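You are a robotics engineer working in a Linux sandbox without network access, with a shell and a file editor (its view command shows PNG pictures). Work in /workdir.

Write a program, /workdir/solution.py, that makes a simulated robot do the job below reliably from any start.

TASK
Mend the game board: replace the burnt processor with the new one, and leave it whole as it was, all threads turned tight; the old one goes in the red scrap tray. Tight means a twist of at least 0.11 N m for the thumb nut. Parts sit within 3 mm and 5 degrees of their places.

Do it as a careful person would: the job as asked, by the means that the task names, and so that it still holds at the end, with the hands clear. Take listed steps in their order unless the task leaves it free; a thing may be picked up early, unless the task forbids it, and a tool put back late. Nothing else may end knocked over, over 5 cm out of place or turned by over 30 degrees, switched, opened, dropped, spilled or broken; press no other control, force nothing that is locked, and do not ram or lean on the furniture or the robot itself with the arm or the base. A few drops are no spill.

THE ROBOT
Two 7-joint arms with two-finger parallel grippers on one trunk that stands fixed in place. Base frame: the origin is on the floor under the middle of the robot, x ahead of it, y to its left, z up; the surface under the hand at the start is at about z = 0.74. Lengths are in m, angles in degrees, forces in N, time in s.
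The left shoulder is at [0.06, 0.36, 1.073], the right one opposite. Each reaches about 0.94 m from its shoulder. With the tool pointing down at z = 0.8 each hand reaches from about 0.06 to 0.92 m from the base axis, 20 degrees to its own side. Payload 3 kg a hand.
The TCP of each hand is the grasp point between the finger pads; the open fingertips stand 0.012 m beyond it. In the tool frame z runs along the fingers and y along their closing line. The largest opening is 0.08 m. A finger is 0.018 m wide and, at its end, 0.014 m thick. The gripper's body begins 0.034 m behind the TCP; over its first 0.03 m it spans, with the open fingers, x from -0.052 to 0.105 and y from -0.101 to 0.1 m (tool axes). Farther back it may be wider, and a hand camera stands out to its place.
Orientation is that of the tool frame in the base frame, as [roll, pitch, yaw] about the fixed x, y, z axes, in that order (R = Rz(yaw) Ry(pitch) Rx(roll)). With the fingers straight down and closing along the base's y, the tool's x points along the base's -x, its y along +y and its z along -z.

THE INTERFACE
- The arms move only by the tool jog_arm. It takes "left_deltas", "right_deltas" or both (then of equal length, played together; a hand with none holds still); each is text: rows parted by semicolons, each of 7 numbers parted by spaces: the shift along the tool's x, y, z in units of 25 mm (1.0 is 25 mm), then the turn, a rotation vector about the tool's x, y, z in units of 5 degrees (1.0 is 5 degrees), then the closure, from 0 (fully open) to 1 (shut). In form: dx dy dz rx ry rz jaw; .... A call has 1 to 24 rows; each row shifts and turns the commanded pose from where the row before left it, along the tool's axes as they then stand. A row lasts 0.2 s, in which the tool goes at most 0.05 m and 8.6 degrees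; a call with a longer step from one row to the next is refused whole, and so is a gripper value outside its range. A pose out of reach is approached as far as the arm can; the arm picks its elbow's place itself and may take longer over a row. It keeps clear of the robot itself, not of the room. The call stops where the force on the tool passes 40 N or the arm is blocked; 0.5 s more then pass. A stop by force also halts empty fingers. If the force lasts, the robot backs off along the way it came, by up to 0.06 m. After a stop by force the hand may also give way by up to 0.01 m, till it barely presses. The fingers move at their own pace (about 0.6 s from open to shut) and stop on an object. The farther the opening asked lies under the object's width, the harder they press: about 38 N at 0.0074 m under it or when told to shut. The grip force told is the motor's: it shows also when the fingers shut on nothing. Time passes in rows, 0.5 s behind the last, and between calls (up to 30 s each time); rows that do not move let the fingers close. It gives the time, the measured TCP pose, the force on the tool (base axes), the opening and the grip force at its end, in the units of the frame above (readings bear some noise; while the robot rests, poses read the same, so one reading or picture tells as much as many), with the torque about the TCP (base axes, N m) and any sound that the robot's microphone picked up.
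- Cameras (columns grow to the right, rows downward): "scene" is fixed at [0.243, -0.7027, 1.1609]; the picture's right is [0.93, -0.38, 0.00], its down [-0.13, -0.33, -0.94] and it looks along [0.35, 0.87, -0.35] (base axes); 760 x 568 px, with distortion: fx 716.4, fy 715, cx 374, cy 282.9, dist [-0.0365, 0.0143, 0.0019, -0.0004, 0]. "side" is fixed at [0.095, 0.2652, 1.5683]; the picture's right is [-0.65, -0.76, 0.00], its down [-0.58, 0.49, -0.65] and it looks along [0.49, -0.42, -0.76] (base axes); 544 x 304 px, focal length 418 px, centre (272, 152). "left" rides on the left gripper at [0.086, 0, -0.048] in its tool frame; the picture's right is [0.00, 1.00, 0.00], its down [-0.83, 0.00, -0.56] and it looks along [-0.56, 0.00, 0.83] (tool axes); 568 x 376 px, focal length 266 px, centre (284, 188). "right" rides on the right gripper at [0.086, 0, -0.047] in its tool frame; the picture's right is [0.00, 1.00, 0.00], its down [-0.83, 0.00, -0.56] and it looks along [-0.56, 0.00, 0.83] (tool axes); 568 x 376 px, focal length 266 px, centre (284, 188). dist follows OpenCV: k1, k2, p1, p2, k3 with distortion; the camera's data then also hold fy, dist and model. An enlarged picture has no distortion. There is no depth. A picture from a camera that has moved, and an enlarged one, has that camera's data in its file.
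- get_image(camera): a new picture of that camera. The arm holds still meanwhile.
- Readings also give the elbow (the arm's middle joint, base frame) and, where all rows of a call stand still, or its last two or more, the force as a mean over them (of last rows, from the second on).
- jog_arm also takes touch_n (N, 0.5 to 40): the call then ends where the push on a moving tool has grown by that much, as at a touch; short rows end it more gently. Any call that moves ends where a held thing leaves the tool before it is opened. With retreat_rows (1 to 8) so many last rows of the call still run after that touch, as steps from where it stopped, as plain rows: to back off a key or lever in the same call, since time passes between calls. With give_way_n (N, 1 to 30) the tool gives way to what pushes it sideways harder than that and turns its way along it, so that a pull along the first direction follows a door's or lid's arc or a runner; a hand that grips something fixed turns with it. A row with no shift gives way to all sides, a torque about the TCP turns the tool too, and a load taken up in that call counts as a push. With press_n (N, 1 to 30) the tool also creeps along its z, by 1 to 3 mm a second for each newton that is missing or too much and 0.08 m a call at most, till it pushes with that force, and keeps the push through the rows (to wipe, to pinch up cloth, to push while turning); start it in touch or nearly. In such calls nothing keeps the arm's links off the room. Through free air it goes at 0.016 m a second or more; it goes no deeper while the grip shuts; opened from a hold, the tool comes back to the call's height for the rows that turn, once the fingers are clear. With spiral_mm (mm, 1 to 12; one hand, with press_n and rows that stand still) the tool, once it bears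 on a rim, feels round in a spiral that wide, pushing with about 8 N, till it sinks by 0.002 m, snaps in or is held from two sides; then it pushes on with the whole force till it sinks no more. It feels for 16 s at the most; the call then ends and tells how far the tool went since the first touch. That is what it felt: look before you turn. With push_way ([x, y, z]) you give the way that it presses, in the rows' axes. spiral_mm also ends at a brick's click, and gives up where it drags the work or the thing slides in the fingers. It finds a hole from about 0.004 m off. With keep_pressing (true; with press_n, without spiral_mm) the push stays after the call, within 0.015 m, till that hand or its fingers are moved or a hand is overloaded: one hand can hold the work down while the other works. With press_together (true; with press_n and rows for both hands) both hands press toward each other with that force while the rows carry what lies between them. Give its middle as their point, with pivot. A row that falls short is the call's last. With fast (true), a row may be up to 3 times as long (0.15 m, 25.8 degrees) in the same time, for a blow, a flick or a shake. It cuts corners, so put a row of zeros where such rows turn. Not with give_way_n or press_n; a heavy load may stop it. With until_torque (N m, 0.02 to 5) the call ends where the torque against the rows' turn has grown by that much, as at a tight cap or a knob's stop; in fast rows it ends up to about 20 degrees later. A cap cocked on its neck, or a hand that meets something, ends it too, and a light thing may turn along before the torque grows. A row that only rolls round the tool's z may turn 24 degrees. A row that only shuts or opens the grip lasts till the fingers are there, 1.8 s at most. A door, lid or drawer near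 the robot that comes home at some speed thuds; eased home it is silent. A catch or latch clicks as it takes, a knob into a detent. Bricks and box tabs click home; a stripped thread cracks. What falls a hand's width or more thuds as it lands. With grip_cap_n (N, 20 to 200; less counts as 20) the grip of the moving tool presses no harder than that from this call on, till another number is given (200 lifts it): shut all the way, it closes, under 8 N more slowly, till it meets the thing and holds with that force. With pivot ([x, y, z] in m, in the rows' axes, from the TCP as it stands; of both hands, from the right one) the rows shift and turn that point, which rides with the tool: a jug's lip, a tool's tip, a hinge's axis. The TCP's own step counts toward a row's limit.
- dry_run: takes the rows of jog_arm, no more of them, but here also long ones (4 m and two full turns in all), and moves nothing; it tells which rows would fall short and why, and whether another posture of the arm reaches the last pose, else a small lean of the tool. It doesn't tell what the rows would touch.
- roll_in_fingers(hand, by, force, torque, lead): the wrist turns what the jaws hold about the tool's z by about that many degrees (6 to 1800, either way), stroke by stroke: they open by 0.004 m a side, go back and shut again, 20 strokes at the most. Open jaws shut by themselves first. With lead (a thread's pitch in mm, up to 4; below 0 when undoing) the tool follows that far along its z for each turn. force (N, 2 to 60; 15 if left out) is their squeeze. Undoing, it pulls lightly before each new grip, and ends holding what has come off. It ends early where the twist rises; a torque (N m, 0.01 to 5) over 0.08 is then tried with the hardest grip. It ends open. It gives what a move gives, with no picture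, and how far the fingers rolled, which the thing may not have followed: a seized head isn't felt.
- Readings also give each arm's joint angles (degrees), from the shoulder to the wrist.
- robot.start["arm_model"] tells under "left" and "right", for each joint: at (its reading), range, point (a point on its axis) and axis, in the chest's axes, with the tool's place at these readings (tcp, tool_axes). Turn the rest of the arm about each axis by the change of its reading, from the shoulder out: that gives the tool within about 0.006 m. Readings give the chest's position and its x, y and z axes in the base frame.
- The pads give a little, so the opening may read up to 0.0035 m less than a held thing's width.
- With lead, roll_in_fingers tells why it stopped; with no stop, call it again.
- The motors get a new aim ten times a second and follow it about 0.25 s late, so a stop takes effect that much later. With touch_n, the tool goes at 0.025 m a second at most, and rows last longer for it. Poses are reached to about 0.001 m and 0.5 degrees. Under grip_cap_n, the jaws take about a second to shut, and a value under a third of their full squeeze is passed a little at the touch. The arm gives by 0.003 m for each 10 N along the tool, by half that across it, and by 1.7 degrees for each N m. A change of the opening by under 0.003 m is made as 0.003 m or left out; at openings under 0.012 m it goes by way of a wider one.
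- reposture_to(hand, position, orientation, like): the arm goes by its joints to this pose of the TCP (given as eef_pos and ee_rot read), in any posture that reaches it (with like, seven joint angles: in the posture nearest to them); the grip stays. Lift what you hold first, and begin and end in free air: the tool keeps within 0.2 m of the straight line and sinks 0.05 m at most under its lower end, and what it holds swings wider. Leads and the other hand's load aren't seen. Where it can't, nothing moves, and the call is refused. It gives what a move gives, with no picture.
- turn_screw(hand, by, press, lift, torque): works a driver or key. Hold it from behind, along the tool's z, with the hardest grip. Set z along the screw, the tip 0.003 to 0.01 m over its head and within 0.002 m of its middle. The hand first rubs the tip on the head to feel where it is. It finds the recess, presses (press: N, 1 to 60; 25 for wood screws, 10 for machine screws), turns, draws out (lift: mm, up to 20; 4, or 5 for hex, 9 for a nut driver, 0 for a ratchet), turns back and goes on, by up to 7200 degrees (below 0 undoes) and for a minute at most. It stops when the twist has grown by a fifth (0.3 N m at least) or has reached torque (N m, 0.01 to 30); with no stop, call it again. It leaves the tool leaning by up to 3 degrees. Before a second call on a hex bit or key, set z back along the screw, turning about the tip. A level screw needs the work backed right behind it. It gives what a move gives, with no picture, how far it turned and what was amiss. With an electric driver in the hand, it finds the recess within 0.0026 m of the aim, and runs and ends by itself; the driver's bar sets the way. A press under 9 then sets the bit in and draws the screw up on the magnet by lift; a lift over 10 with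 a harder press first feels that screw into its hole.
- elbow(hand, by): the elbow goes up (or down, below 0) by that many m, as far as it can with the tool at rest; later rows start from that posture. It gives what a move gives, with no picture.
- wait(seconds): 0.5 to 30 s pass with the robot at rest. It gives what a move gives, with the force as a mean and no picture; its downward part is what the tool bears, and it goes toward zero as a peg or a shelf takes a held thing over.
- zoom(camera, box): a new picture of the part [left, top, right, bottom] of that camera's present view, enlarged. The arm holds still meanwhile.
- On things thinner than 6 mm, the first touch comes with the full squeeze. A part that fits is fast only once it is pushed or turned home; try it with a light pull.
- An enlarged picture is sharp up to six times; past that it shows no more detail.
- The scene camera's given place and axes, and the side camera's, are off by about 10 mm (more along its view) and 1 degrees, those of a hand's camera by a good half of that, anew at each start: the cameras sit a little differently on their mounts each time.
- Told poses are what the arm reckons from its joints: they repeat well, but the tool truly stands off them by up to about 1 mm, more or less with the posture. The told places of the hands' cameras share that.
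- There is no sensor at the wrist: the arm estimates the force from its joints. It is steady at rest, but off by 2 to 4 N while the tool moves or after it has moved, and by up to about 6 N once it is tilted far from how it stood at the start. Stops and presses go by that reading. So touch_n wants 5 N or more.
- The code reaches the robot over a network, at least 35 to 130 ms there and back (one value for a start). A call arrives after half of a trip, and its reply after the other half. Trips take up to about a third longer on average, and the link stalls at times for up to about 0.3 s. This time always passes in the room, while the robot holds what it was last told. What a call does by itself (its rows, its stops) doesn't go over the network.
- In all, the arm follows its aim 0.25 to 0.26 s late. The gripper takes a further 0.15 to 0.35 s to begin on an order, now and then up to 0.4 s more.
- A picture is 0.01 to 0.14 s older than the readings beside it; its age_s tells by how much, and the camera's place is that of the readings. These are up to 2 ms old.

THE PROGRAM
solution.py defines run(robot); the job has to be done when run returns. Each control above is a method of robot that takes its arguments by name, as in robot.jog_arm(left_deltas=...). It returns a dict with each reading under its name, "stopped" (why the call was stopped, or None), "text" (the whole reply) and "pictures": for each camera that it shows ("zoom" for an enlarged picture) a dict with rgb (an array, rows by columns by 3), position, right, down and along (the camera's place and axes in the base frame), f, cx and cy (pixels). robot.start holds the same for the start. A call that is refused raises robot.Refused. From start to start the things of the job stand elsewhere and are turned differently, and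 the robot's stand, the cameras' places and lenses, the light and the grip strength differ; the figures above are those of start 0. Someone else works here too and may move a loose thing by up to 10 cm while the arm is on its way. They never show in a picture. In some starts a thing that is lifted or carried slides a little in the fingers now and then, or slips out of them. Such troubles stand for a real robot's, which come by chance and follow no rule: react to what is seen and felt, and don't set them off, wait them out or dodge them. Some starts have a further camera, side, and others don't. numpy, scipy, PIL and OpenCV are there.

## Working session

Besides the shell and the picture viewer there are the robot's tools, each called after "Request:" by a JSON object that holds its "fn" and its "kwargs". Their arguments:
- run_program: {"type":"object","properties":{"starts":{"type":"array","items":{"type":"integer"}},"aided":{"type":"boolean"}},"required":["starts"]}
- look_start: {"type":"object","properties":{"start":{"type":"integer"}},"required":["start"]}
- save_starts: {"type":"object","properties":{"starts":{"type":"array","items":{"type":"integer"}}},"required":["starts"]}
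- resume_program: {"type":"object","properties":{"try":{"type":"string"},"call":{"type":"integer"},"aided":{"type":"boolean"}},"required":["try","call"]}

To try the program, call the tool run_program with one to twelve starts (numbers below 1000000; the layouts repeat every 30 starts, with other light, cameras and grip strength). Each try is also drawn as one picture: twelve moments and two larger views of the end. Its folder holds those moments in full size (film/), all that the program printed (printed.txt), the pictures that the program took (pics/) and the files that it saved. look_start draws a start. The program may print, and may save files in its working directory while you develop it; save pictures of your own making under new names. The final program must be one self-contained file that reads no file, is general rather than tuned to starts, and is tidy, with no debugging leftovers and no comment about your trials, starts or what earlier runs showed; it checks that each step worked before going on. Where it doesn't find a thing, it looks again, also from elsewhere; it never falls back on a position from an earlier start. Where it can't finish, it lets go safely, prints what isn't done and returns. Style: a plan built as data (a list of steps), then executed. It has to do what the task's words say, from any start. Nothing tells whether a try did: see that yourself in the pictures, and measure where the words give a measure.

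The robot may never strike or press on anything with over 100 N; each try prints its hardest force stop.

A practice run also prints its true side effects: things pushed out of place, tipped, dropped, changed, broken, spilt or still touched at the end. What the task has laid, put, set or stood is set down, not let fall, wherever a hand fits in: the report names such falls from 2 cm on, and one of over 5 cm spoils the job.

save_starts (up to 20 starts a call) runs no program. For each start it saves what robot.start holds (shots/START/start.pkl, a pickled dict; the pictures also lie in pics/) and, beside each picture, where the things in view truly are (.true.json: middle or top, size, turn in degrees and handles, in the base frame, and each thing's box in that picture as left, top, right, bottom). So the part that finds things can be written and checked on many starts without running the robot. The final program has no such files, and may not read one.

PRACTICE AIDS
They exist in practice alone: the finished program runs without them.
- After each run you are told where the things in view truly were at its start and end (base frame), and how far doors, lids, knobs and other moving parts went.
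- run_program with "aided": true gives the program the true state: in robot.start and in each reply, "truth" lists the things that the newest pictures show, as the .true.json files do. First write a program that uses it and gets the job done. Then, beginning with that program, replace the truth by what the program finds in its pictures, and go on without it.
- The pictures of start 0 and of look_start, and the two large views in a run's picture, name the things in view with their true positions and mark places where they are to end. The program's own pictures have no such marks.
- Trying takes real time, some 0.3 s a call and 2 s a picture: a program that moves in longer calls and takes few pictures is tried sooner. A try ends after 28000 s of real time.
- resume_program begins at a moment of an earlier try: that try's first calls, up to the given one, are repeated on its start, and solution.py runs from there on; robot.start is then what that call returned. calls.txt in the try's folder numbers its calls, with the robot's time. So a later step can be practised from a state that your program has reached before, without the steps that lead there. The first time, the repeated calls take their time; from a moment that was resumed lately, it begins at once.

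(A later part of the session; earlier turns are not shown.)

```bash
cd /workdir; for s in 0 2 4 7 11; do echo "== $s"; ls runs/011_start$s; tail -n 45 runs/011_start$s/log.txt | cut -c1-420; done
```

```text
== 0
calls.txt
data.pkl
film
film.png
log.txt
pics
printed.txt
solution.py
step t=134.1 [0.4653 0.0227 0.8184] err [-0.1 -0.2 -1.2] [180.0, -0.1, -179.3] F [ 0.9 -1.5 -1.6] M [0.14, -0.04, 0.0] w 0.0163 g 19.0 j7 58.0 
step t=134.8 [0.4653 0.0228 0.8184] err [-0.1 -0.1 -1.2] [-180.0, -0.1, 172.8] F [ 0.9 -0.9 -1.3] M [0.08, -0.06, 0.01] w 0.0162 g 18.1 j7 64.9 
   T thumb nut [0.466, 0.023, 0.811] -90.0 0 [0.806, 0.817]
   T thumb nut [0.506, -0.017, 0.811] -90.0 0 [0.806, 0.817]
step t=135.7 [0.4655 0.0228 0.8184] err [ 0.1 -0.1 -1.2] [180.0, -0.1, 164.5] F [-0.2  0.  -1.1] M [0.04, -0.18, -0.17] w 0.0158 g 16.3 j7 72.0 
step t=137.0 [0.4656 0.0229 0.8184] err [ 0.2  0.  -1.2] [180.0, -0.1, 157.0] F [-0.5  0.3 -0.9] M [0.04, -0.13, 0.16] w 0.0154 g 17.5 j7 78.5 
   T thumb nut [0.466, 0.023, 0.811] -90.0 0 [0.806, 0.817]
   T thumb nut [0.506, -0.017, 0.811] -90.0 0 [0.806, 0.817]
cap t=140.8 [0.4655 0.0225 0.8186] err [ 0.1 -0.4 -1. ] [180.0, -0.3, -143.4] F [ 0.8 -1.2 -1.6] M [-0.19, 0.08, -0.11] w 0.0159 g 29.6 j7 26.4 
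step t=141.6 [0.4664 0.023  0.8188] err [ 1.   0.1 -0.8] [-180.0, -0.3, -151.4] F [ 0.7  1.4 -0.8] M [-0.15, -0.18, -0.07] w 0.0154 g 27.3 j7 33.4 
step t=142.3 [0.466  0.0228 0.8188] err [ 0.6 -0.1 -0.8] [180.0, -0.2, -158.9] F [ 2.1 -1.4 -0.7] M [-0.03, -0.06, 0.16] w 0.0153 g 27.1 j7 40.0 
   T thumb nut [0.466, 0.023, 0.811] -90.0 0 [0.806, 0.817]
   T thumb nut [0.506, -0.017, 0.811] -90.0 0 [0.806, 0.817]
step t=143.2 [0.4656 0.0227 0.8189] err [ 0.2 -0.2 -0.7] [180.0, -0.2, -166.8] F [ 1.4 -1.4 -0.6] M [0.03, -0.01, 0.1] w 0.0158 g 29.0 j7 46.8 
step t=144.0 [0.4656 0.0227 0.8189] err [ 0.2 -0.2 -0.7] [-180.0, -0.2, -175.1] F [ 2.1 -0.3 -1.9] M [0.04, 0.04, 0.03] w 0.0161 g 30.1 j7 54.0 
   T thumb nut [0.466, 0.023, 0.811] -90.0 0 [0.806, 0.817]
   T thumb nut [0.506, -0.017, 0.811] -90.0 0 [0.806, 0.817]
step t=144.8 [0.4657 0.0227 0.8189] err [ 0.3 -0.2 -0.7] [180.0, -0.3, 176.7] F [ 0.5 -0.4 -1.3] M [-0.04, -0.08, 0.05] w 0.0161 g 29.7 j7 61.1 
step t=145.6 [0.4659 0.0227 0.8189] err [ 0.5 -0.2 -0.7] [180.0, -0.3, 168.8] F [ 0.3  0.2 -0.8] M [0.1, -0.06, -0.08] w 0.0158 g 28.6 j7 68.0 
   T thumb nut [0.466, 0.023, 0.811] -90.0 0 [0.806, 0.817]
   T thumb nut [0.506, -0.017, 0.811] -90.0 0 [0.806, 0.817]
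step t=146.5 [0.4653 0.0229 0.8189] err [-0.1  0.  -0.7] [-180.0, -0.3, 160.6] F [0.9 0.3 0.4] M [0.06, -0.07, -0.01] w 0.0153 g 26.6 j7 75.1 
step t=147.3 [0.4652 0.0231 0.8189] err [-0.2  0.2 -0.7] [-180.0, -0.3, 153.3] F [ 0.9  0.9 -0.9] M [-0.07, 0.02, 0.32] w 0.0154 g 27.2 j7 81.5 
   T thumb nut [0.466, 0.023, 0.811] -90.0 0 [0.806, 0.817]
   T thumb nut [0.506, -0.017, 0.811] -90.0 0 [0.806, 0.817]
cap t=150.9 [0.4657 0.0227 0.8185] err [ 0.3 -0.2 -1.1] [-179.9, -0.1, -147.5] F [ 0.1  0.1 -0.4] M [0.05, -0.15, -0.02] w 0.0154 g 37.4 j7 30.4 
step t=151.7 [0.4658 0.0227 0.8185] err [ 0.4 -0.2 -1.1] [180.0, -0.1, -155.1] F [-0.5  0.6 -1.4] M [0.01, -0.21, 0.05] w 0.0151 g 37.7 j7 36.9 
step t=152.4 [0.4658 0.0228 0.8185] err [ 0.4 -0.1 -1.1] [180.0, 0.0, -162.9] F [ 0.3  0.2 -0.6] M [-0.1, -0.12, 0.31] w 0.0151 g 37.9 j7 43.7 
   T thumb nut [0.466, 0.023, 0.811] -90.0 0 [0.806, 0.817]
   T thumb nut [0.506, -0.017, 0.811] -90.0 0 [0.806, 0.817]
step t=153.3 [0.4657 0.0228 0.8184] err [ 0.3 -0.1 -1.2] [-180.0, -0.2, -171.0] F [ 0.2  0.3 -1. ] M [-0.1, -0.08, 0.2] w 0.0158 g 38.0 j7 50.6 
step t=154.1 [0.4657 0.0229 0.8184] err [ 0.3  0.  -1.2] [-180.0, -0.3, -179.1] F [-0.8 -0.6 -1.5] M [0.11, -0.16, 0.12] w 0.0161 g 37.8 j7 57.6 
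   T thumb nut [0.466, 0.023, 0.811] -90.0 0 [0.806, 0.817]
   T thumb nut [0.506, -0.017, 0.811] -90.0 0 [0.806, 0.817]
step t=155.0 [0.4657 0.0229 0.8184] err [ 0.3  0.  -1.2] [-180.0, -0.3, 173.0] F [-0.5 -1.3 -0.6] M [0.12, -0.13, 0.08] w 0.0159 g 38.0 j7 64.4 
step t=155.8 [0.4659 0.0229 0.8184] err [ 0.5  0.  -1.2] [180.0, -0.3, 164.8] F [-0.5 -1.9 -0.3] M [0.19, -0.21, -0.03] w 0.0154 g 37.7 j7 71.5 
   T thumb nut [0.466, 0.023, 0.811] -90.0 0 [0.806, 0.817]
   T thumb nut [0.506, -0.017, 0.811] -90.0 0 [0.806, 0.817]
step t=156.7 [0.4659 0.0229 0.8184] err [ 0.5  0.  -1.2] [180.0, -0.1, 156.9] F [ 1.  -1.9 -0.6] M [0.15, 0.06, 0.16] w 0.0151 g 38.0 j7 78.6 
step t=157.5 [0.4656 0.023  0.8184] err [ 0.2  0.1 -1.2] [180.0, -0.2, 149.3] F [ 1.2 -0.5  0.1] M [0.09, 0.07, 0.35] w 0.0154 g 37.7 j7 85.2 
   T thumb nut [0.466, 0.023, 0.811] -90.0 0 [0.806, 0.817]
   T thumb nut [0.506, -0.017, 0.811] -90.0 0 [0.806, 0.817]
   T game board [0.486, -0.017, 0.776] -90.0 0 [0.74, 0.813]
   T thumb nut [0.466, 0.023, 0.811] -90.0 0 [0.806, 0.817]
   T thumb nut [0.506, -0.017, 0.811] -90.0 0 [0.806, 0.817]
== 2
calls.txt
data.pkl
film
film.png
log.txt
pics
printed.txt
solution.py
resync t=105.2 [0.4781 0.134  0.8182] err [ 0.1  0.  -1.6] [180.0, 0.0, 160.1] F [0.5 0.9 1.1] M [-0.2, -0.03, -0.17] w 0.028 g 0.1 j7 80.2 
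settled 0 t=106.0 [0.4782 0.1339 0.8202] err [ 0.2 -0.1  0.4] [180.0, 0.0, 160.1] F [0.3 1.2 0.4] M [-0.24, 0.03, -0.18] w 0.028 g 0.0 j7 80.1 
   T thumb nut [0.478, 0.134, 0.811] -56.0 0 [0.806, 0.817]
   T thumb nut [0.534, 0.124, 0.811] -56.0 0 [0.806, 0.817]
shut t=107.6 [0.4782 0.134  0.8201] err [0.2 0.  0.3] [180.0, 0.0, 160.1] F [0.4 1.5 0.4] M [-0.25, 0.07, -0.18] w 0.016 g 22.7 j7 80.1 
undo t=108.4 [0.4782 0.1339 0.8201] err [ 0.2 -0.1  0.3] [-179.9, 0.0, 163.7] F [-0.2  1.1  0.9] M [-0.09, -0.23, -0.25] w 0.016 g 22.8 j7 76.8 
undo t=109.2 [0.4782 0.1339 0.8201] err [ 0.2 -0.1  0.3] [-179.9, 0.0, 167.8] F [-0.5 -0.4 -2. ] M [-0.09, -0.09, -0.25] w 0.016 g 23.3 j7 73.2 
undo t=110.0 [0.4782 0.134  0.8202] err [0.2 0.  0.4] [-179.8, 0.1, 171.7] F [-0.5  0.9  0.6] M [-0.06, -0.18, -0.12] w 0.016 g 22.9 j7 69.8 
undo t=110.7 [0.4782 0.134  0.8202] err [0.2 0.  0.4] [-179.8, 0.1, 175.7] F [1.5 0.8 0.1] M [-0.12, 0.01, -0.04] w 0.016 g 23.4 j7 66.2 
undo t=111.5 [0.4782 0.134  0.8202] err [0.2 0.  0.4] [-179.8, 0.1, 179.6] F [ 0.3  1.9 -0.1] M [-0.2, -0.01, -0.16] w 0.016 g 22.9 j7 62.7 
   T thumb nut [0.478, 0.134, 0.811] -37.0 0 [0.806, 0.817]
   T thumb nut [0.534, 0.124, 0.811] -56.0 0 [0.806, 0.817]
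undone t=113.7 [0.4779 0.1341 0.8206] err [-0.1  0.1  0.8] [179.9, 0.0, 0.1] F [-1.6  0.1  0.4] M [-0.11, -0.08, -0.18] w 0.016 g 22.4 j7 -101.0 
   T thumb nut [0.478, 0.134, 0.811] 145.0 0 [0.806, 0.817]
   T thumb nut [0.534, 0.124, 0.811] -56.0 0 [0.806, 0.817]
roll 0.13 t=132.7 [0.4778 0.1339 0.8197] err [0. 0. 0.] [-180.0, 0.1, -167.8] F [-1.  -0.5  1.8] M [0.09, -0.13, -0.02] w 0.0265 g 0.1 j7 49.5 the twist at the wrist rose to the torque asked for
     ['fingers rolled: 202.0', 'strokes: 3']
   T game board [0.517, 0.112, 0.776] -56.0 0 [0.74, 0.813]
   T thumb nut [0.478, 0.134, 0.811] -55.0 0 [0.806, 0.817]
   T thumb nut [0.534, 0.124, 0.811] -56.0 0 [0.806, 0.817]
roll 0.2 t=183.1 [0.4766 0.1354 0.8196] err [0. 0. 0.] [-179.8, 0.2, 150.5] F [-0.9  0.5  0.3] M [-0.09, -0.26, -0.16] w 0.0255 g 0.0 j7 76.6 
     ['fingers rolled: 400.0', 'strokes: 7']
   T game board [0.517, 0.112, 0.776] -56.0 0 [0.74, 0.813]
   T thumb nut [0.478, 0.134, 0.811] -56.0 0 [0.806, 0.817]
   T thumb nut [0.533, 0.124, 0.811] -56.0 0 [0.806, 0.817]
roll 0.3 t=223.4 [0.4781 0.1332 0.82  ] err [0. 0. 0.] [-179.9, 0.4, 111.6] F [-1.2  1.3 -0.1] M [-0.24, -0.14, -0.09] w 0.026 g 0.1 j7 112.2 
     ['fingers rolled: 400.0', 'strokes: 4']
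   T game board [0.517, 0.112, 0.776] -56.0 0 [0.74, 0.813]
   T thumb nut [0.478, 0.134, 0.811] -56.0 0 [0.806, 0.817]
   T thumb nut [0.533, 0.124, 0.811] -56.0 0 [0.806, 0.817]
   T game board [0.517, 0.112, 0.776] -56.0 0 [0.74, 0.813]
   T thumb nut [0.478, 0.134, 0.811] -56.0 0 [0.806, 0.817]
   T thumb nut [0.533, 0.124, 0.811] -56.0 0 [0.806, 0.817]
== 4
calls.txt
data.pkl
film
film.png
log.txt
pics
printed.txt
solution.py
settled 3 t=110.9 [0.5621 0.0603 0.8193] err [ 0.1  0.3 -0.5] [-179.9, 0.2, 159.8] F [ 0.6 -0.7 -0.3] M [0.25, 0.08, -0.05] w 0.028 g 0.0 j7 69.2 
   T thumb nut [0.562, 0.06, 0.811] -124.0 0 [0.806, 0.817]
   T thumb nut [0.572, 0.004, 0.811] -124.0 0 [0.806, 0.817]
shut t=112.4 [0.5615 0.06   0.8196] err [-0.5  0.  -0.2] [-179.9, 0.2, 159.8] F [ 0.7 -0.7 -0.6] M [0.33, 0.13, -0.02] w 0.0158 g 23.0 j7 69.2 
undo t=113.2 [0.5616 0.06   0.8196] err [-0.4  0.  -0.2] [-180.0, 0.3, 163.9] F [ 1.9 -0.1 -0.6] M [0.12, 0.26, -0.09] w 0.0155 g 21.4 j7 65.5 
undo t=114.6 [0.5612 0.0601 0.8196] err [-0.8  0.1 -0.2] [179.9, 0.3, 168.1] F [0.3 1.9 0.1] M [0.11, 0.21, 0.03] w 0.0152 g 25.2 j7 61.8 
undo t=115.4 [0.5614 0.0601 0.8196] err [-0.6  0.1 -0.2] [179.9, 0.2, 171.6] F [-0.1  1.8  0.2] M [0.14, 0.16, -0.24] w 0.0152 g 25.3 j7 58.6 
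undo t=116.2 [0.5614 0.0601 0.8196] err [-0.6  0.1 -0.2] [-180.0, 0.3, 175.8] F [1.  0.6 1. ] M [0.28, 0.09, -0.17] w 0.0152 g 25.8 j7 54.8 
undo t=117.0 [0.5614 0.0601 0.8196] err [-0.6  0.1 -0.2] [-180.0, 0.3, 179.6] F [ 1.4  0.1 -0.8] M [0.13, 0.23, -0.08] w 0.0152 g 25.3 j7 51.5 
   T thumb nut [0.562, 0.06, 0.811] -114.0 0 [0.806, 0.817]
   T thumb nut [0.572, 0.004, 0.811] -124.0 0 [0.806, 0.817]
undone t=119.3 [0.5608 0.0599 0.8201] err [-1.2 -0.1  0.3] [180.0, -0.2, 0.4] F [-3.4  0.4 -2. ] M [0.37, 0.27, -0.17] w 0.0152 g 25.1 j7 -112.8 
   T thumb nut [0.562, 0.06, 0.811] 67.0 0 [0.806, 0.817]
   T thumb nut [0.572, 0.004, 0.811] -124.0 0 [0.806, 0.817]
roll 0.2 t=152.4 [0.5598 0.0598 0.8195] err [0. 0. 0.] [180.0, 0.3, -160.2] F [ 1.6 -0.4 -1.2] M [0.22, 0.26, -0.11] w 0.025 g 0.1 j7 24.0 
     ['fingers rolled: 400.0', 'strokes: 5']
   T game board [0.556, 0.015, 0.776] -124.0 0 [0.74, 0.813]
   T thumb nut [0.561, 0.06, 0.811] -124.0 0 [0.806, 0.817]
   T thumb nut [0.572, 0.004, 0.811] -124.0 0 [0.806, 0.817]
roll 0.4 t=194.0 [0.5615 0.0604 0.8195] err [0. 0. 0.] [-180.0, 0.2, 159.2] F [ 1.   0.6 -0.4] M [0.01, 0.05, -0.21] w 0.0265 g 0.1 j7 58.9 
     ['fingers rolled: 400.0', 'strokes: 5']
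   T game board [0.556, 0.015, 0.776] -124.0 0 [0.74, 0.813]
   T thumb nut [0.562, 0.06, 0.811] -124.0 0 [0.806, 0.817]
   T thumb nut [0.572, 0.004, 0.811] -124.0 0 [0.806, 0.817]
   T game board [0.556, 0.015, 0.776] -124.0 0 [0.74, 0.813]
   T thumb nut [0.562, 0.06, 0.811] -124.0 0 [0.806, 0.817]
   T thumb nut [0.572, 0.004, 0.811] -124.0 0 [0.806, 0.817]
== 7
calls.txt
data.pkl
film
film.png
log.txt
pics
printed.txt
solution.py
resync t=58.4 [0.5903 0.091  0.8799] err [ 1.3 -1.  -0.1] [180.0, 0.0, -179.9] F [-1.2  1.1  1. ] M [-0.15, -0.05, 0.12] w 0.0799 g 0.0 j7 45.4 
resync t=85.8 [ 0.5531 -0.3095  0.9201] err [-1.9  0.5  0.1] [179.8, 0.0, 179.7] F [-2.7  1.9 -2. ] M [0.0, -0.11, 0.19] w 0.0799 g 0.0 j7 5.9 
resync t=108.6 [0.566  0.1082 0.8676] err [ 0.   0.2 -2.4] [-179.9, 0.1, 160.1] F [ 0.1  0.4 -1.1] M [-0.06, 0.18, 0.15] w 0.0286 g 0.1 j7 69.6 
settled 3 t=114.3 [0.565  0.1084 0.8199] err [-1.   0.4  0.1] [-179.9, 0.1, 160.1] F [ 1.  -0.3  0.3] M [0.05, 0.17, 0.18] w 0.0286 g 0.0 j7 70.2 
   T thumb nut [0.566, 0.108, 0.811] -81.0 0 [0.806, 0.817]
   T thumb nut [0.612, 0.075, 0.811] -81.0 0 [0.806, 0.817]
shut t=116.0 [0.5651 0.1083 0.8199] err [-0.9  0.3  0.1] [-179.9, 0.1, 160.2] F [ 1.6 -0.3  0. ] M [0.0, 0.22, 0.22] w 0.0156 g 22.5 j7 70.1 
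undo t=116.7 [0.565  0.1083 0.8199] err [-1.   0.3  0.1] [-180.0, 0.1, 164.0] F [-1.4 -1.9 -1.3] M [0.21, 0.01, 0.2] w 0.0154 g 21.4 j7 66.7 
undo t=117.5 [0.5647 0.1085 0.8198] err [-1.3  0.5  0. ] [180.0, 0.1, 167.6] F [-2.9 -1.7  0.5] M [0.07, -0.15, 0.08] w 0.0154 g 21.5 j7 63.5 
undo t=118.3 [0.5647 0.1083 0.8198] err [-1.3  0.3  0. ] [-179.9, 0.1, 171.9] F [-1.   0.4 -0.1] M [0.09, 0.11, 0.01] w 0.0154 g 21.4 j7 59.6 
undo t=119.0 [0.5647 0.1082 0.8198] err [-1.3  0.2  0. ] [-179.9, 0.1, 175.7] F [-1.8 -1.8 -0.6] M [0.2, -0.13, -0.17] w 0.0154 g 21.8 j7 56.2 
undo t=119.8 [0.5647 0.1081 0.8198] err [-1.3  0.1  0. ] [-179.9, 0.1, 179.7] F [-2.1  0.3  0.1] M [-0.11, -0.11, -0.04] w 0.0154 g 21.3 j7 52.6 
   T thumb nut [0.566, 0.108, 0.811] -69.0 0 [0.806, 0.817]
   T thumb nut [0.612, 0.075, 0.811] -81.0 0 [0.806, 0.817]
undone t=122.2 [0.5677 0.1081 0.8201] err [1.7 0.1 0.3] [-180.0, 0.0, 0.2] F [ 3.1  1.2 -0.5] M [0.13, -0.2, -0.03] w 0.0154 g 21.8 j7 -113.0 
   T thumb nut [0.566, 0.108, 0.811] 112.0 0 [0.806, 0.817]
   T thumb nut [0.612, 0.075, 0.811] -81.0 0 [0.806, 0.817]
roll 0.16 t=140.9 [0.5662 0.1082 0.8199] err [0. 0. 0.] [180.0, -0.1, -150.4] F [-2.3  1.7 -0.7] M [-0.05, -0.22, 0.05] w 0.0254 g 0.1 j7 23.4 the twist at the wrist rose to the torque asked for
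     ['fingers rolled: 196.0', 'strokes: 3']
   T game board [0.592, 0.072, 0.776] -81.0 0 [0.74, 0.813]
   T thumb nut [0.566, 0.108, 0.811] -81.0 0 [0.806, 0.817]
   T thumb nut [0.612, 0.075, 0.811] -81.0 0 [0.806, 0.817]
roll 0.25 t=182.1 [0.5663 0.1085 0.8194] err [0. 0. 0.] [-180.0, -0.2, -154.0] F [-0.1  0.6 -1.7] M [-0.14, 0.03, 0.07] w 0.0252 g 0.0 j7 23.3 the twist at the wrist rose to the torque asked for
     ['fingers rolled: 360.0', 'strokes: 5']
   T game board [0.592, 0.072, 0.776] -81.0 0 [0.74, 0.813]
   T thumb nut [0.566, 0.108, 0.811] -81.0 0 [0.806, 0.817]
   T thumb nut [0.611, 0.075, 0.811] -81.0 0 [0.806, 0.817]
roll 0.6 t=218.5 [0.5656 0.1081 0.819 ] err [0. 0. 0.] [180.0, 0.0, -162.9] F [0.5 0.6 0.6] M [0.11, 0.15, 0.16] w 0.0257 g 0.2 j7 29.7 it turns too hard, or the strokes slip, at about 0.47 N m
     ['fingers rolled: 150.0', 'strokes: 5']
   T game board [0.591, 0.072, 0.776] -81.0 0 [0.74, 0.813]
   T thumb nut [0.566, 0.108, 0.811] -81.0 0 [0.806, 0.817]
   T thumb nut [0.611, 0.075, 0.811] -81.0 0 [0.806, 0.817]
   T game board [0.591, 0.072, 0.776] -81.0 0 [0.74, 0.813]
   T thumb nut [0.566, 0.108, 0.811] -81.0 0 [0.806, 0.817]
   T thumb nut [0.611, 0.075, 0.811] -81.0 0 [0.806, 0.817]
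== 11
calls.txt
data.pkl
film
film.png
log.txt
pics
printed.txt
solution.py
resync t=89.0 [ 0.6068 -0.3711  0.92  ] err [-1.2 -1.1  0. ] [179.9, -0.2, 179.9] F [-0.3  0.   0.7] M [0.11, 0.06, 0.02] w 0.0796 g 0.0 j7 0.3 
resync t=108.2 [ 0.4504 -0.3798  0.9984] err [ 0.4  0.2 -1.6] [-179.8, 0.4, -179.8] F [ 0.  -0.4 -0.6] M [0.17, -0.07, 0.02] w 0.0796 g 0.1 j7 -5.7 
resync t=112.3 [ 0.5117 -0.0521  0.8724] err [-0.3 -0.1  2.4] [-179.8, -0.3, 159.7] F [ 0.1  0.3 -0.2] M [0.17, -0.01, 0.07] w 0.0285 g 0.1 j7 63.8 
settled 1 t=115.7 [ 0.5121 -0.0517  0.8191] err [ 0.1  0.3 -0.7] [179.8, -0.1, 160.2] F [-1.1 -1.2  1.1] M [0.22, -0.08, 0.05] w 0.0285 g 0.1 j7 66.7 
   T thumb nut [0.512, -0.052, 0.811] -105.0 0 [0.806, 0.817]
   T thumb nut [0.54, -0.101, 0.811] -105.0 0 [0.806, 0.817]
shut t=117.3 [ 0.5119 -0.0531  0.8189] err [-0.1 -1.1 -0.9] [179.9, -0.1, 160.1] F [-1.8 -4.5  1.4] M [0.19, -0.08, 0.09] w 0.0164 g 22.2 j7 66.8 
undo t=118.4 [ 0.5114 -0.0529  0.8189] err [-0.6 -0.9 -0.9] [-179.9, -0.2, 164.0] F [-5.2 -5.6  1.1] M [0.33, -0.03, -0.01] w 0.0164 g 22.5 j7 63.3 
undo t=119.2 [ 0.5118 -0.053   0.8189] err [-0.2 -1.  -0.9] [-180.0, -0.1, 167.8] F [-1.7 -5.1  0.6] M [0.19, -0.01, -0.08] w 0.0164 g 22.5 j7 60.0 
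undo t=120.0 [ 0.5114 -0.0529  0.8189] err [-0.6 -0.9 -0.9] [-179.9, -0.1, 171.8] F [-1.2 -3.8  1.2] M [0.15, 0.05, -0.1] w 0.016 g 21.5 j7 56.6 
undo t=120.9 [ 0.5119 -0.053   0.8189] err [-0.1 -1.  -0.9] [-179.9, -0.2, 175.9] F [-3.  -5.2  1. ] M [0.24, 0.03, -0.04] w 0.016 g 20.8 j7 52.9 
undo t=121.7 [ 0.5115 -0.053   0.8189] err [-0.5 -1.  -0.9] [-179.9, -0.1, 179.9] F [-4.1 -6.6  2.7] M [0.18, 0.1, 0.14] w 0.0156 g 20.4 j7 49.4 
   T thumb nut [0.512, -0.052, 0.811] -105.0 0 [0.806, 0.817]
   T thumb nut [0.54, -0.101, 0.811] -105.0 0 [0.806, 0.817]
undone t=124.0 [ 0.512  -0.0532  0.8192] err [ 0.  -1.2 -0.6] [179.8, -0.2, 0.1] F [-1.6 -5.6  1.5] M [0.12, -0.06, 0.03] w 0.0152 g 22.4 j7 -110.8 
   T thumb nut [0.512, -0.052, 0.811] 67.0 0 [0.806, 0.817]
   T thumb nut [0.54, -0.101, 0.811] -105.0 0 [0.806, 0.817]
roll 0.3 t=144.1 [ 0.5119 -0.053   0.8191] err [0. 0. 0.] [180.0, 0.1, 139.0] F [-1.8 -0.9  1.4] M [0.28, -0.17, -0.07] w 0.0254 g 0.0 j7 83.1 the twist at the wrist rose to the torque asked for
     ['fingers rolled: 209.0', 'strokes: 3']
   T game board [0.52, -0.096, 0.776] -105.0 0 [0.74, 0.813]
   T thumb nut [0.511, -0.052, 0.811] -105.0 0 [0.806, 0.817]
   T thumb nut [0.54, -0.101, 0.811] -105.0 0 [0.806, 0.817]
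roll 1 t=173.6 [ 0.5111 -0.0527  0.8197] err [0. 0. 0.] [180.0, -0.1, 98.6] F [-1.  -1.3 -0.1] M [0.2, -0.06, 0.01] w 0.0254 g 0.0 j7 105.0 
     ['fingers rolled: 400.0', 'strokes: 3']
   T game board [0.52, -0.096, 0.776] -105.0 0 [0.74, 0.813]
   T thumb nut [0.511, -0.052, 0.811] -105.0 0 [0.806, 0.817]
   T thumb nut [0.539, -0.101, 0.811] -105.0 0 [0.806, 0.817]
   T game board [0.52, -0.096, 0.776] -105.0 0 [0.74, 0.813]
   T thumb nut [0.511, -0.052, 0.811] -105.0 0 [0.806, 0.817]
   T thumb nut [0.539, -0.101, 0.811] -105.0 0 [0.806, 0.817]
```

```bash
cd /workdir; grep -v "^   T" runs/011_start0/log.txt | head -30 | cut -c1-260; for s in 0 2 4 7 11; do echo "== $s"; cat runs/011_start$s/printed.txt | head; tail -3 runs/011_start$s/calls.txt | cut -c1-200; done; grep -h "sound\|crack\|click" runs/011_start*/log.txt | head
```

```text
settled 2 t=108.1 [0.4661 0.0233 0.8191] err [ 0.1  0.3 -0.7] [179.9, -0.2, 159.8] F [ 0.4  0.4 -0.6] M [-0.12, -0.05, -0.02] w 0.0283 g 0.0 j7 76.6 
shut t=110.5 [0.466  0.023  0.8191] err [ 0.   0.  -0.7] [-179.9, -0.1, 159.7] F [ 0.4  0.7 -0.5] M [-0.14, -0.14, -0.04] w 0.0153 g 24.4 j7 76.8 
undo t=111.3 [0.4659 0.023  0.8191] err [-0.1  0.  -0.7] [-179.7, 0.0, 163.7] F [-1.1 -1.8 -0.4] M [-0.05, 0.01, -0.15] w 0.0153 g 23.7 j7 73.4 
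undo t=112.1 [0.4659 0.0229 0.8192] err [-0.1 -0.1 -0.6] [-179.9, 0.1, 168.0] F [ 0.4  0.1 -0.7] M [0.06, -0.06, -0.18] w 0.0153 g 24.0 j7 69.6 
undo t=112.8 [0.4659 0.0229 0.8192] err [-0.1 -0.1 -0.6] [-179.7, 0.0, 172.0] F [-0.5 -3.  -0.3] M [0.1, -0.02, -0.16] w 0.0153 g 23.9 j7 66.1 
undo t=113.6 [0.4659 0.0228 0.8192] err [-0.1 -0.2 -0.6] [-179.8, 0.0, 176.0] F [-0.7 -2.  -1.1] M [-0.13, -0.06, -0.12] w 0.0153 g 23.5 j7 62.5 
undo t=114.4 [0.4656 0.0226 0.8193] err [-0.4 -0.4 -0.5] [-179.8, 0.0, -180.0] F [-1.5 -2.8 -1.2] M [-0.07, -0.19, -0.12] w 0.0153 g 24.5 j7 58.9 
undone t=116.9 [0.4667 0.0227 0.82  ] err [ 0.7 -0.3  0.2] [180.0, -0.1, 0.2] F [ 1.7 -0.7 -4.3] M [0.04, -0.16, 0.0] w 0.0153 g 23.9 j7 -102.2 
turn t=121.9 [0.4655 0.0224 0.8196] err [-0.5 -0.6 -0.2] [-179.9, -0.1, -159.9] F [ 0.  -4.6 -1.2] M [0.12, -0.14, 0.0] w 0.0153 g 23.8 j7 41.4 
turn t=123.9 [0.4654 0.0229 0.8196] err [0. 0. 0.] [-180.0, -0.1, 160.7] F [ 0.4 -0.9 -0.7] M [-0.05, -0.02, -0.01] w 0.0153 g 24.0 j7 75.6 stopped in row 6 (right hand): the torque grew by the amount asked; the commanded pose is 
cap t=128.5 [0.4657 0.0226 0.8186] err [ 0.3 -0.3 -1. ] [179.8, -0.3, -139.3] F [ 1.3  0.1 -1.6] M [-0.02, 0.04, -0.03] w 0.0162 g 17.0 j7 22.0 
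step t=130.1 [0.4659 0.0228 0.8186] err [ 0.5 -0.1 -1. ] [180.0, -0.2, -147.5] F [ 2.  -2.  -0.8] M [0.05, -0.14, -0.04] w 0.0158 g 18.1 j7 29.3 
step t=130.8 [0.4658 0.0228 0.8186] err [ 0.4 -0.1 -1. ] [-180.0, -0.1, -155.3] F [ 2.9 -3.6 -0.5] M [0.21, -0.1, 0.02] w 0.0154 g 17.1 j7 36.2 
step t=131.7 [0.4654 0.0227 0.8186] err [ 0.  -0.2 -1. ] [-180.0, 0.0, -163.3] F [ 2.1 -2.6 -2.1] M [0.02, -0.13, 0.14] w 0.0156 g 19.8 j7 43.3 
step t=132.5 [0.4653 0.0227 0.8184] err [-0.1 -0.2 -1.2] [180.0, -0.1, -171.1] F [ 0.8 -0.9 -0.9] M [0.01, -0.07, 0.17] w 0.0161 g 21.6 j7 50.0 
step t=134.1 [0.4653 0.0227 0.8184] err [-0.1 -0.2 -1.2] [180.0, -0.1, -179.3] F [ 0.9 -1.5 -1.6] M [0.14, -0.04, 0.0] w 0.0163 g 19.0 j7 58.0 
step t=134.8 [0.4653 0.0228 0.8184] err [-0.1 -0.1 -1.2] [-180.0, -0.1, 172.8] F [ 0.9 -0.9 -1.3] M [0.08, -0.06, 0.01] w 0.0162 g 18.1 j7 64.9 
step t=135.7 [0.4655 0.0228 0.8184] err [ 0.1 -0.1 -1.2] [180.0, -0.1, 164.5] F [-0.2  0.  -1.1] M [0.04, -0.18, -0.17] w 0.0158 g 16.3 j7 72.0 
step t=137.0 [0.4656 0.0229 0.8184] err [ 0.2  0.  -1.2] [180.0, -0.1, 157.0] F [-0.5  0.3 -0.9] M [0.04, -0.13, 0.16] w 0.0154 g 17.5 j7 78.5 
cap t=140.8 [0.4655 0.0225 0.8186] err [ 0.1 -0.4 -1. ] [180.0, -0.3, -143.4] F [ 0.8 -1.2 -1.6] M [-0.19, 0.08, -0.11] w 0.0159 g 29.6 j7 26.4 
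step t=141.6 [0.4664 0.023  0.8188] err [ 1.   0.1 -0.8] [-180.0, -0.3, -151.4] F [ 0.7  1.4 -0.8] M [-0.15, -0.18, -0.07] w 0.0154 g 27.3 j7 33.4 
step t=142.3 [0.466  0.0228 0.8188] err [ 0.6 -0.1 -0.8] [180.0, -0.2, -158.9] F [ 2.1 -1.4 -0.7] M [-0.03, -0.06, 0.16] w 0.0153 g 27.1 j7 40.0 
step t=143.2 [0.4656 0.0227 0.8189] err [ 0.2 -0.2 -0.7] [180.0, -0.2, -166.8] F [ 1.4 -1.4 -0.6] M [0.03, -0.01, 0.1] w 0.0158 g 29.0 j7 46.8 
step t=144.0 [0.4656 0.0227 0.8189] err [ 0.2 -0.2 -0.7] [-180.0, -0.2, -175.1] F [ 2.1 -0.3 -1.9] M [0.04, 0.04, 0.03] w 0.0161 g 30.1 j7 54.0 
step t=144.8 [0.4657 0.0227 0.8189] err [ 0.3 -0.2 -0.7] [180.0, -0.3, 176.7] F [ 0.5 -0.4 -1.3] M [-0.04, -0.08, 0.05] w 0.0161 g 29.7 j7 61.1 
step t=145.6 [0.4659 0.0227 0.8189] err [ 0.5 -0.2 -0.7] [180.0, -0.3, 168.8] F [ 0.3  0.2 -0.8] M [0.1, -0.06, -0.08] w 0.0158 g 28.6 j7 68.0 
step t=146.5 [0.4653 0.0229 0.8189] err [-0.1  0.  -0.7] [-180.0, -0.3, 160.6] F [0.9 0.3 0.4] M [0.06, -0.07, -0.01] w 0.0153 g 26.6 j7 75.1 
step t=147.3 [0.4652 0.0231 0.8189] err [-0.2  0.2 -0.7] [-180.0, -0.3, 153.3] F [ 0.9  0.9 -0.9] M [-0.07, 0.02, 0.32] w 0.0154 g 27.2 j7 81.5 
cap t=150.9 [0.4657 0.0227 0.8185] err [ 0.3 -0.2 -1.1] [-179.9, -0.1, -147.5] F [ 0.1  0.1 -0.4] M [0.05, -0.15, -0.02] w 0.0154 g 37.4 j7 30.4 
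step t=151.7 [0.4658 0.0227 0.8185] err [ 0.4 -0.2 -1.1] [180.0, -0.1, -155.1] F [-0.5  0.6 -1.4] M [0.01, -0.21, 0.05] w 0.0151 g 37.7 j7 36.9 
== 0
208 157.7 s get_image
209 158.7 s jog_arm
210 159.6 s jog_arm
== 2
165 223.6 s get_image
166 224.7 s jog_arm
167 225.7 s jog_arm
== 4
165 194.1 s get_image
166 195.5 s jog_arm
167 196.5 s jog_arm
== 7
171 218.6 s get_image
172 219.8 s jog_arm
173 221.0 s jog_arm
== 11
166 173.8 s get_image
167 175.1 s jog_arm
168 176.1 s jog_arm
```

```bash
cd /workdir; cat summ.py; python3 summ.py; cat shots/0/pics/*scene*.true.json | head -c 5000
```

```text
import json,glob,pickle,os
for s in range(30):
    d={}
    for f in glob.glob(f'shots/{s}/pics/*.true.json'):
        for t in json.load(open(f))['things']:
            k=t['name']
            d[k]=t
    st=pickle.load(open(f'shots/{s}/start.pkl','rb'))
    def g(k):
        t=d.get(k)
        return '%6.3f %6.3f %5.0f'%(t['centre'][0],t['centre'][1],t.get('yaw',0)) if t else ' '*19
    known={'game scrap','burnt processor','cooling fan','fan guard','game board','game board leaflet','heat sink','new processor','pink spares tray','red scrap tray','thumb nut'}
    print('%2d'%s,len(st['pictures']),'|',g('fan guard'),'|',g('new processor'),'|',g('red scrap tray'),'|',g('game board leaflet'),'|',[(k.split()[-1],d[k]['centre'][:2]) for k in d if k not in known], d['game board']['foot_top_z'])
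 0 4 |  0.486  0.003   -90 |  0.600 -0.254   -66 |  0.587  0.248  -109 |  0.824 -0.029   -78 | [('cloth', [0.639, 0.487]), ('t-shirt', [0.649, -0.53])] [0.74, 0.813]
 1 4 |  0.507 -0.048  -122 |  0.604 -0.427   -85 |  0.608  0.190   -86 |  0.846 -0.207   -90 | [('cloth', [0.639, 0.387]), ('t-shirt', [0.649, -0.63])] [0.74, 0.813]
 2 4 |  0.506  0.129   -56 |  0.548 -0.217  -111 |  0.565  0.336  -100 |  0.837  0.139   -86 | [('cloth', [0.59, 0.536]), ('t-shirt', [0.598, -0.48]), ('handheld', [0.52, 0.71])] [0.74, 0.813]
 3 4 |  0.693  0.094  -108 |  0.759 -0.267  -108 |  0.741  0.287   -85 |                     | [] [0.74, 0.813]
 4 4 |  0.567  0.032  -124 |  0.598 -0.192   -90 |  0.605  0.272  -118 |  0.874 -0.015   -96 | [('cloth', [0.64, 0.536]), ('t-shirt', [0.648, -0.48])] [0.74, 0.813]
 5 4 |  0.665  0.038   -93 |  0.648 -0.214   -69 |  0.665  0.313   -91 |                     | [('t-shirt', [0.699, -0.43])] [0.74, 0.813]
 6 4 |  0.636  0.055   -98 |  0.602 -0.282   -95 |  0.612  0.268  -102 |  0.892 -0.012   -76 | [('t-shirt', [0.649, -0.53]), ('cloth', [0.639, 0.487])] [0.74, 0.813]
 7 4 |  0.589  0.092   -81 |  0.555 -0.310  -120 |  0.541  0.271   -79 |  0.801 -0.044   -90 | [('cloth', [0.589, 0.487])] [0.74, 0.813]
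 8 4 |  0.645 -0.064  -102 |  0.711 -0.371   -78 |  0.697  0.169  -110 |                     | [] [0.74, 0.813]
 9 4 |  0.722  0.041   -95 |  0.746 -0.315   -93 |  0.751  0.214   -81 |                     | [] [0.74, 0.813]
10 4 |  0.513  0.066  -144 |  0.605 -0.262   -77 |  0.601  0.295   -89 |  0.875  0.019   -99 | [('cloth', [0.64, 0.536])] [0.74, 0.813]
11 4 |  0.526 -0.076  -105 |  0.608 -0.370   -97 |  0.593  0.203   -82 |  0.832 -0.185   -75 | [('cloth', [0.639, 0.387]), ('t-shirt', [0.649, -0.63])] [0.74, 0.813]
12 4 |  0.644  0.007   -86 |  0.746 -0.230  -108 |  0.752  0.330   -98 |                     | [('t-shirt', [0.799, -0.48])] [0.74, 0.813]
13 4 |  0.570  0.012  -111 |  0.592 -0.278  -117 |  0.611  0.218   -92 |  0.811 -0.094   -87 | [('cloth', [0.64, 0.436]), ('button', [0.898, -0.294]), ('button', [0.898, -0.35]), ('tray', [0.93, -0.35])] [0.74, 0.813]
14 4 |  0.554  0.035  -121 |  0.604 -0.256   -98 |  0.586  0.294   -84 |  0.809 -0.111   -96 | [('t-shirt', [0.648, -0.48]), ('cloth', [0.64, 0.536])] [0.74, 0.813]
15 4 |  0.725  0.104   -79 |  0.707 -0.226   -62 |  0.722  0.294   -62 |                     | [] [0.74, 0.813]
16 4 |  0.544  0.136   -53 |  0.613 -0.145  -111 |  0.603  0.357   -99 |  0.857  0.171   -80 | [('t-shirt', [0.649, -0.43])] [0.74, 0.813]
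17 4 |  0.611 -0.033  -136 |  0.604 -0.249   -92 |  0.610  0.274   -74 |                     | [('t-shirt', [0.649, -0.53])] [0.74, 0.813]
18 4 |  0.593  0.056   -49 |  0.692 -0.216   -93 |  0.688  0.360  -104 |  0.947 -0.062   -92 | [('t-shirt', [0.748, -0.48])] [0.74, 0.813]
19 4 |  0.653 -0.061   -68 |  0.744 -0.309   -84 |  0.771  0.215   -81 |                     | [] [0.74, 0.813]
20 4 |  0.699 -0.079  -132 |  0.695 -0.378  -105 |  0.688  0.163   -75 |                     | [('cloth', [0.74, 0.436])] [0.74, 0.813]
21 4 |  0.458 -0.135   -93 |  0.545 -0.406   -58 |  0.553  0.116   -78 |  0.739 -0.238   -88 | [('t-shirt', [0.599, -0.63])] [0.74, 0.813]
22 4 |  0.592 -0.071  -101 |  0.604 -0.291   -87 |  0.595  0.192   -74 |  0.868 -0.165   -82 | [('t-shirt', [0.648, -0.58]), ('cloth', [0.64, 0.436])] [0.74, 0.813]
23 4 |  0.663  0.124   -93 |  0.614 -0.184   -68 |  0.593  0.312  -104 |  0.888  0.167   -88 | [('t-shirt', [0.649, -0.43])] [0.74, 0.813]
24 4 |  0.659 -0.089  -109 |  0.709 -0.344  -108 |  0.699  0.171   -87 |                     | [('cloth', [0.74, 0.386])] [0.74, 0.813]
25 4 |  0.471 -0.112   -32 |  0.605 -0.356   -85 |  0.601  0.230   -94 |  0.857 -0.098   -79 | [('t-shirt', [0.649, -0.58]), ('cloth', [0.639, 0.437])] [0.74, 0.813]
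26 4 |  0.609  0.103   -90 |  0.608 -0.307   -84 |  0.584  0.294  -118 |  0.837 -0.134   -95 | [('cloth', [0.639, 0.487])] [0.74, 0.813]
27 4 |  0.644  0.123   -41 |  0.661 -0.209  -100 |  0.636  0.355   -83 |                     | [('cloth', [0.689, 0.537])] [0.74, 0.813]
28 4 |  0.612  0.126   -73 |  0.606 -0.268  -114 |  0.591  0.356   -85 |  0.890 -0.078  -104 | [('cloth', [0.64, 0.536]), ('t-shirt', [0.648, -0.48]), ('handheld', [0.57, 0.71])] [0.74, 0.813]
29 4 |  0.559  0.011   -74 |  0.606 -0.311   -79 |  0.584  0.191   -87 |  0.859  0.020   -81 | [('cloth', [0.639, 0.437]), ('t-shirt', [0.649, -0.58])] [0.74, 0.813]
{"time_s": 0.0, "things": [{"name": "game board", "centre": [0.487, -0.017, 0.776], "size": [0.23, 0.15, 0.073], "yaw": -90.0, "tilt": 0, "foot_top_z": [0.74, 0.813], "box": [249, 333, 442, 463]}, {"name": "heat sink", "centre": [0.487, 0.003, 0.775], "size": [0.05, 0.05, 0.02], "yaw": -90.0, "tilt": 0, "foot_top_z": [0.765, 0.785], "box": [304, 352, 359, 383]}, {"name": "cooling fan", "centre": [0.486, 0.003, 0.792], "size": [0.05, 0.05, 0.015], "yaw": -90.0, "tilt": 0, "foot_top_z": [0.785, 0.8], "box": [304, 334, 359, 366]}, {"name": "fan guard", "centre": [0.486, 0.003, 0.803], "size": [0.05, 0.05, 0.006], "yaw": -90.0, "tilt": 0, "foot_top_z": [0.8, 0.806], "box": [304, 325, 359, 354]}, {"name": "new processor", "centre": [0.6, -0.254, 0.756], "size": [0.03, 0.03, 0.008], "yaw": -66.0, "tilt": 0, "foot_top_z": [0.752, 0.76], "box": [517, 467, 563, 498]}, {"name": "thumb nut", "centre": [0.466, 0.023, 0.811], "size": [0.017, 0.017, 0.011], "yaw": -90.0, "tilt": 0, "foot_top_z": [0.806, 0.817], "box": [302, 321, 317, 334]}, {"name": "thumb nut", "centre": [0.507, -0.017, 0.811], "size": [0.017, 0.017, 0.011], "yaw": -90.0, "tilt": 0, "foot_top_z":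 [0.806, 0.817], "box": [347, 329, 362, 344]}, {"name": "burnt processor", "centre": [0.487, 0.003, 0.761], "size": [0.03, 0.03, 0.008], "yaw": -90.0, "tilt": 0, "foot_top_z": [0.757, 0.765], "box": [327, 378, 345, 383]}, {"name": "game scrap", "top": [0.587, 0.248, 0.744], "size": [0.094, 0.09], "yaw": -109.0}, {"name": "red scrap tray", "centre": [0.587, 0.248, 0.755], "size": [0.1, 0.096, 0.03], "yaw": -109.0, "tilt": 0, "foot_top_z": [0.74, 0.77], "box": [308, 273, 375, 314]}, {"name": "pink spares tray", "centre": [0.6, -0.254, 0.755], "size": [0.1, 0.096, 0.03], "yaw": -66.0, "tilt": 0, "foot_top_z": [0.74, 0.77], "box": [464, 433, 614, 549]}, {"name": "game board leaflet", "centre": [0.824, -0.029, 0.873], "size": [0.42, 0.193, 0.265], "yaw": -78.0, "tilt": 0, "foot_top_z": [0.74, 1.005], "box": [426, 133, 766, 457]}, {"name": "yellow cloth", "centre": [0.639, 0.487, 0.756], "corners": [[0.549, 0.512, 0.744], [0.675, 0.347, 0.745], [0.758, 0.468, 0.759], [0.604, 0.589, 0.754]], "top_z": 0.785, "own_corners": [[0.615, 0.555, 0.741], [0.564, 0.472, 0.741], [0.694, 0.367, 0.741], [0.734, 0.545, 0.741]], "lies_open": 0.34, "box": [273, 218, 394, 270]}, {"name": "orange t-shirt", "centre": [0.649, -0.53, 0.77], "corners": [[0.555, -0.435, 0.755], [0.638, -0.636, 0.753], [0.761, -0.566, 0.746], [0.649, -0.43, 0.749]], "top_z": 0.828, "own_corners": [[0.571, -0.509, 0.742], [0.638, -0.559, 0.745], [0.636, -0.615, 0.741], [0.593, -0.441, 0.741]], "lies_open": 0.18, "neck": [0.746, -0.555, 0.749]}]}
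```

```bash
cd /workdir
mkdir -p /tmp/v; python3 - <<'E'
import pickle,cv2,numpy as np
D=pickle.load(open('runs/011_start2/data.pkl','rb'))
for i,d in enumerate(D):
    print(i,d['tag'],d['side'],d['read'][d['side']+'_eef_pos'],d['read'][d['side']+'_ee_rot'])
print(D[0]['keys']); print({k:v for k,v in D[0]['pic'].items() if k!='rgb'}); print({k:v for k,v in D[0]['zoom'].items() if k!='rgb'}); print(D[0]['read'].keys())
ims=[D[i]['pic']['rgb'] for i in (12,14,15,16,17,19)]
im=np.vstack([np.hstack(ims[0:2]),np.hstack(ims[2:4]),np.hstack(ims[4:6])])
cv2.imwrite('/tmp/v/a.png',im[:,:,::-1])
E
```

```text
0 fingers left [0.4196, 0.2999, 0.8608] [180.0, 0.0, -179.9]
1 fingers left [0.4196, 0.2999, 0.8604] [180.0, 0.0, -179.9]
2 fingers left [0.4196, 0.2999, 0.8604] [180.0, 0.0, -179.9]
3 board left [0.5062, 0.1294, 0.9502] [180.0, 0.0, -179.9]
4 board left [0.5055, 0.1285, 0.8797] [180.0, 0.0, -179.9]
5 board left [0.5061, 0.1287, 0.88] [180.0, 0.0, 119.9]
6 board left [0.5056, 0.1291, 0.9001] [-179.9, -0.1, 60.0]
7 board left [0.5056, 0.1289, 0.8797] [-180.0, 0.1, 0.2]
8 board left [0.5058, 0.1289, 0.9502] [-180.0, 0.0, 0.2]
9 board left [0.506, 0.1288, 0.8603] [180.0, 0.1, 89.9]
10 tilt left [0.5057, 0.1285, 0.8899] [179.8, 19.8, 180.0]
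11 tilt left [0.5057, 0.1288, 0.8908] [-180.0, -19.9, 179.9]
12 fingers right [0.4196, -0.3004, 0.86] [180.0, 0.0, -180.0]
13 fingers right [0.4196, -0.3004, 0.86] [180.0, 0.0, -180.0]
14 fingers right [0.4196, -0.3004, 0.86] [180.0, 0.0, -180.0]
15 board right [0.5052, 0.1294, 0.9493] [-180.0, 0.0, 180.0]
16 board right [0.5053, 0.1291, 0.8794] [-180.0, 0.0, 180.0]
17 board right [0.5049, 0.129, 0.8794] [-179.8, 0.0, -120.2]
18 board right [0.505, 0.1292, 0.8994] [179.8, 0.1, -60.1]
19 board right [0.5051, 0.129, 0.8794] [179.8, -0.1, -0.1]
20 board right [0.5051, 0.1289, 0.9492] [179.8, -0.1, -0.1]
21 board right [0.5056, 0.1291, 0.8596] [180.0, -0.1, -90.0]
22 tilt right [0.5054, 0.1289, 0.8897] [179.8, 19.9, 179.8]
23 tilt right [0.5048, 0.1289, 0.8897] [179.8, -20.1, 179.9]
24 new right [0.5476, -0.217, 0.8997] [-179.8, 0.0, 179.9]
25 new right [0.5474, -0.2167, 0.8194] [-179.8, 0.0, 179.9]
26 new right [0.5476, -0.217, 0.8198] [179.9, -0.2, -90.0]
27 new right [0.5478, -0.2165, 0.8196] [179.9, 0.0, 0.0]
['stopped', 'text', 'taken', 'truth', 'pictures']
{'position': array([0.3342, 0.3006, 0.9087]), 'right': array([-1.7e-03,  1.0e+00,  7.0e-04]), 'down': array([0.8264, 0.001 , 0.5631]), 'along': array([ 0.5631,  0.0015, -0.8264]), 'f': 266.4, 'cx': 284.0, 'cy': 188.0, 'age_s': 0.1}
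{'position': array([0.3342, 0.3006, 0.9087]), 'right': array([-1.7e-03,  1.0e+00,  7.0e-04]), 'down': array([0.8264, 0.001 , 0.5631]), 'along': array([ 0.5631,  0.0015, -0.8264]), 'f': 500.9, 'cx': 289.6, 'cy': 22.6, 'age_s': 0.103}
dict_keys(['stopped', 'time', 'left_eef_pos', 'left_ee_rot', 'left_ft_force', 'left_mean force', 'left_moment', 'left_width', 'left_grasp_force', 'left_joint angles', 'left_elbow', 'right_eef_pos', 'right_ee_rot', 'right_ft_force', 'right_mean force', 'right_moment', 'right_width', 'right_grasp_force', 'right_joint angles', 'right_elbow', "left joints allow a turn about the tool's z of", 'chest position', 'chest axes'])
```

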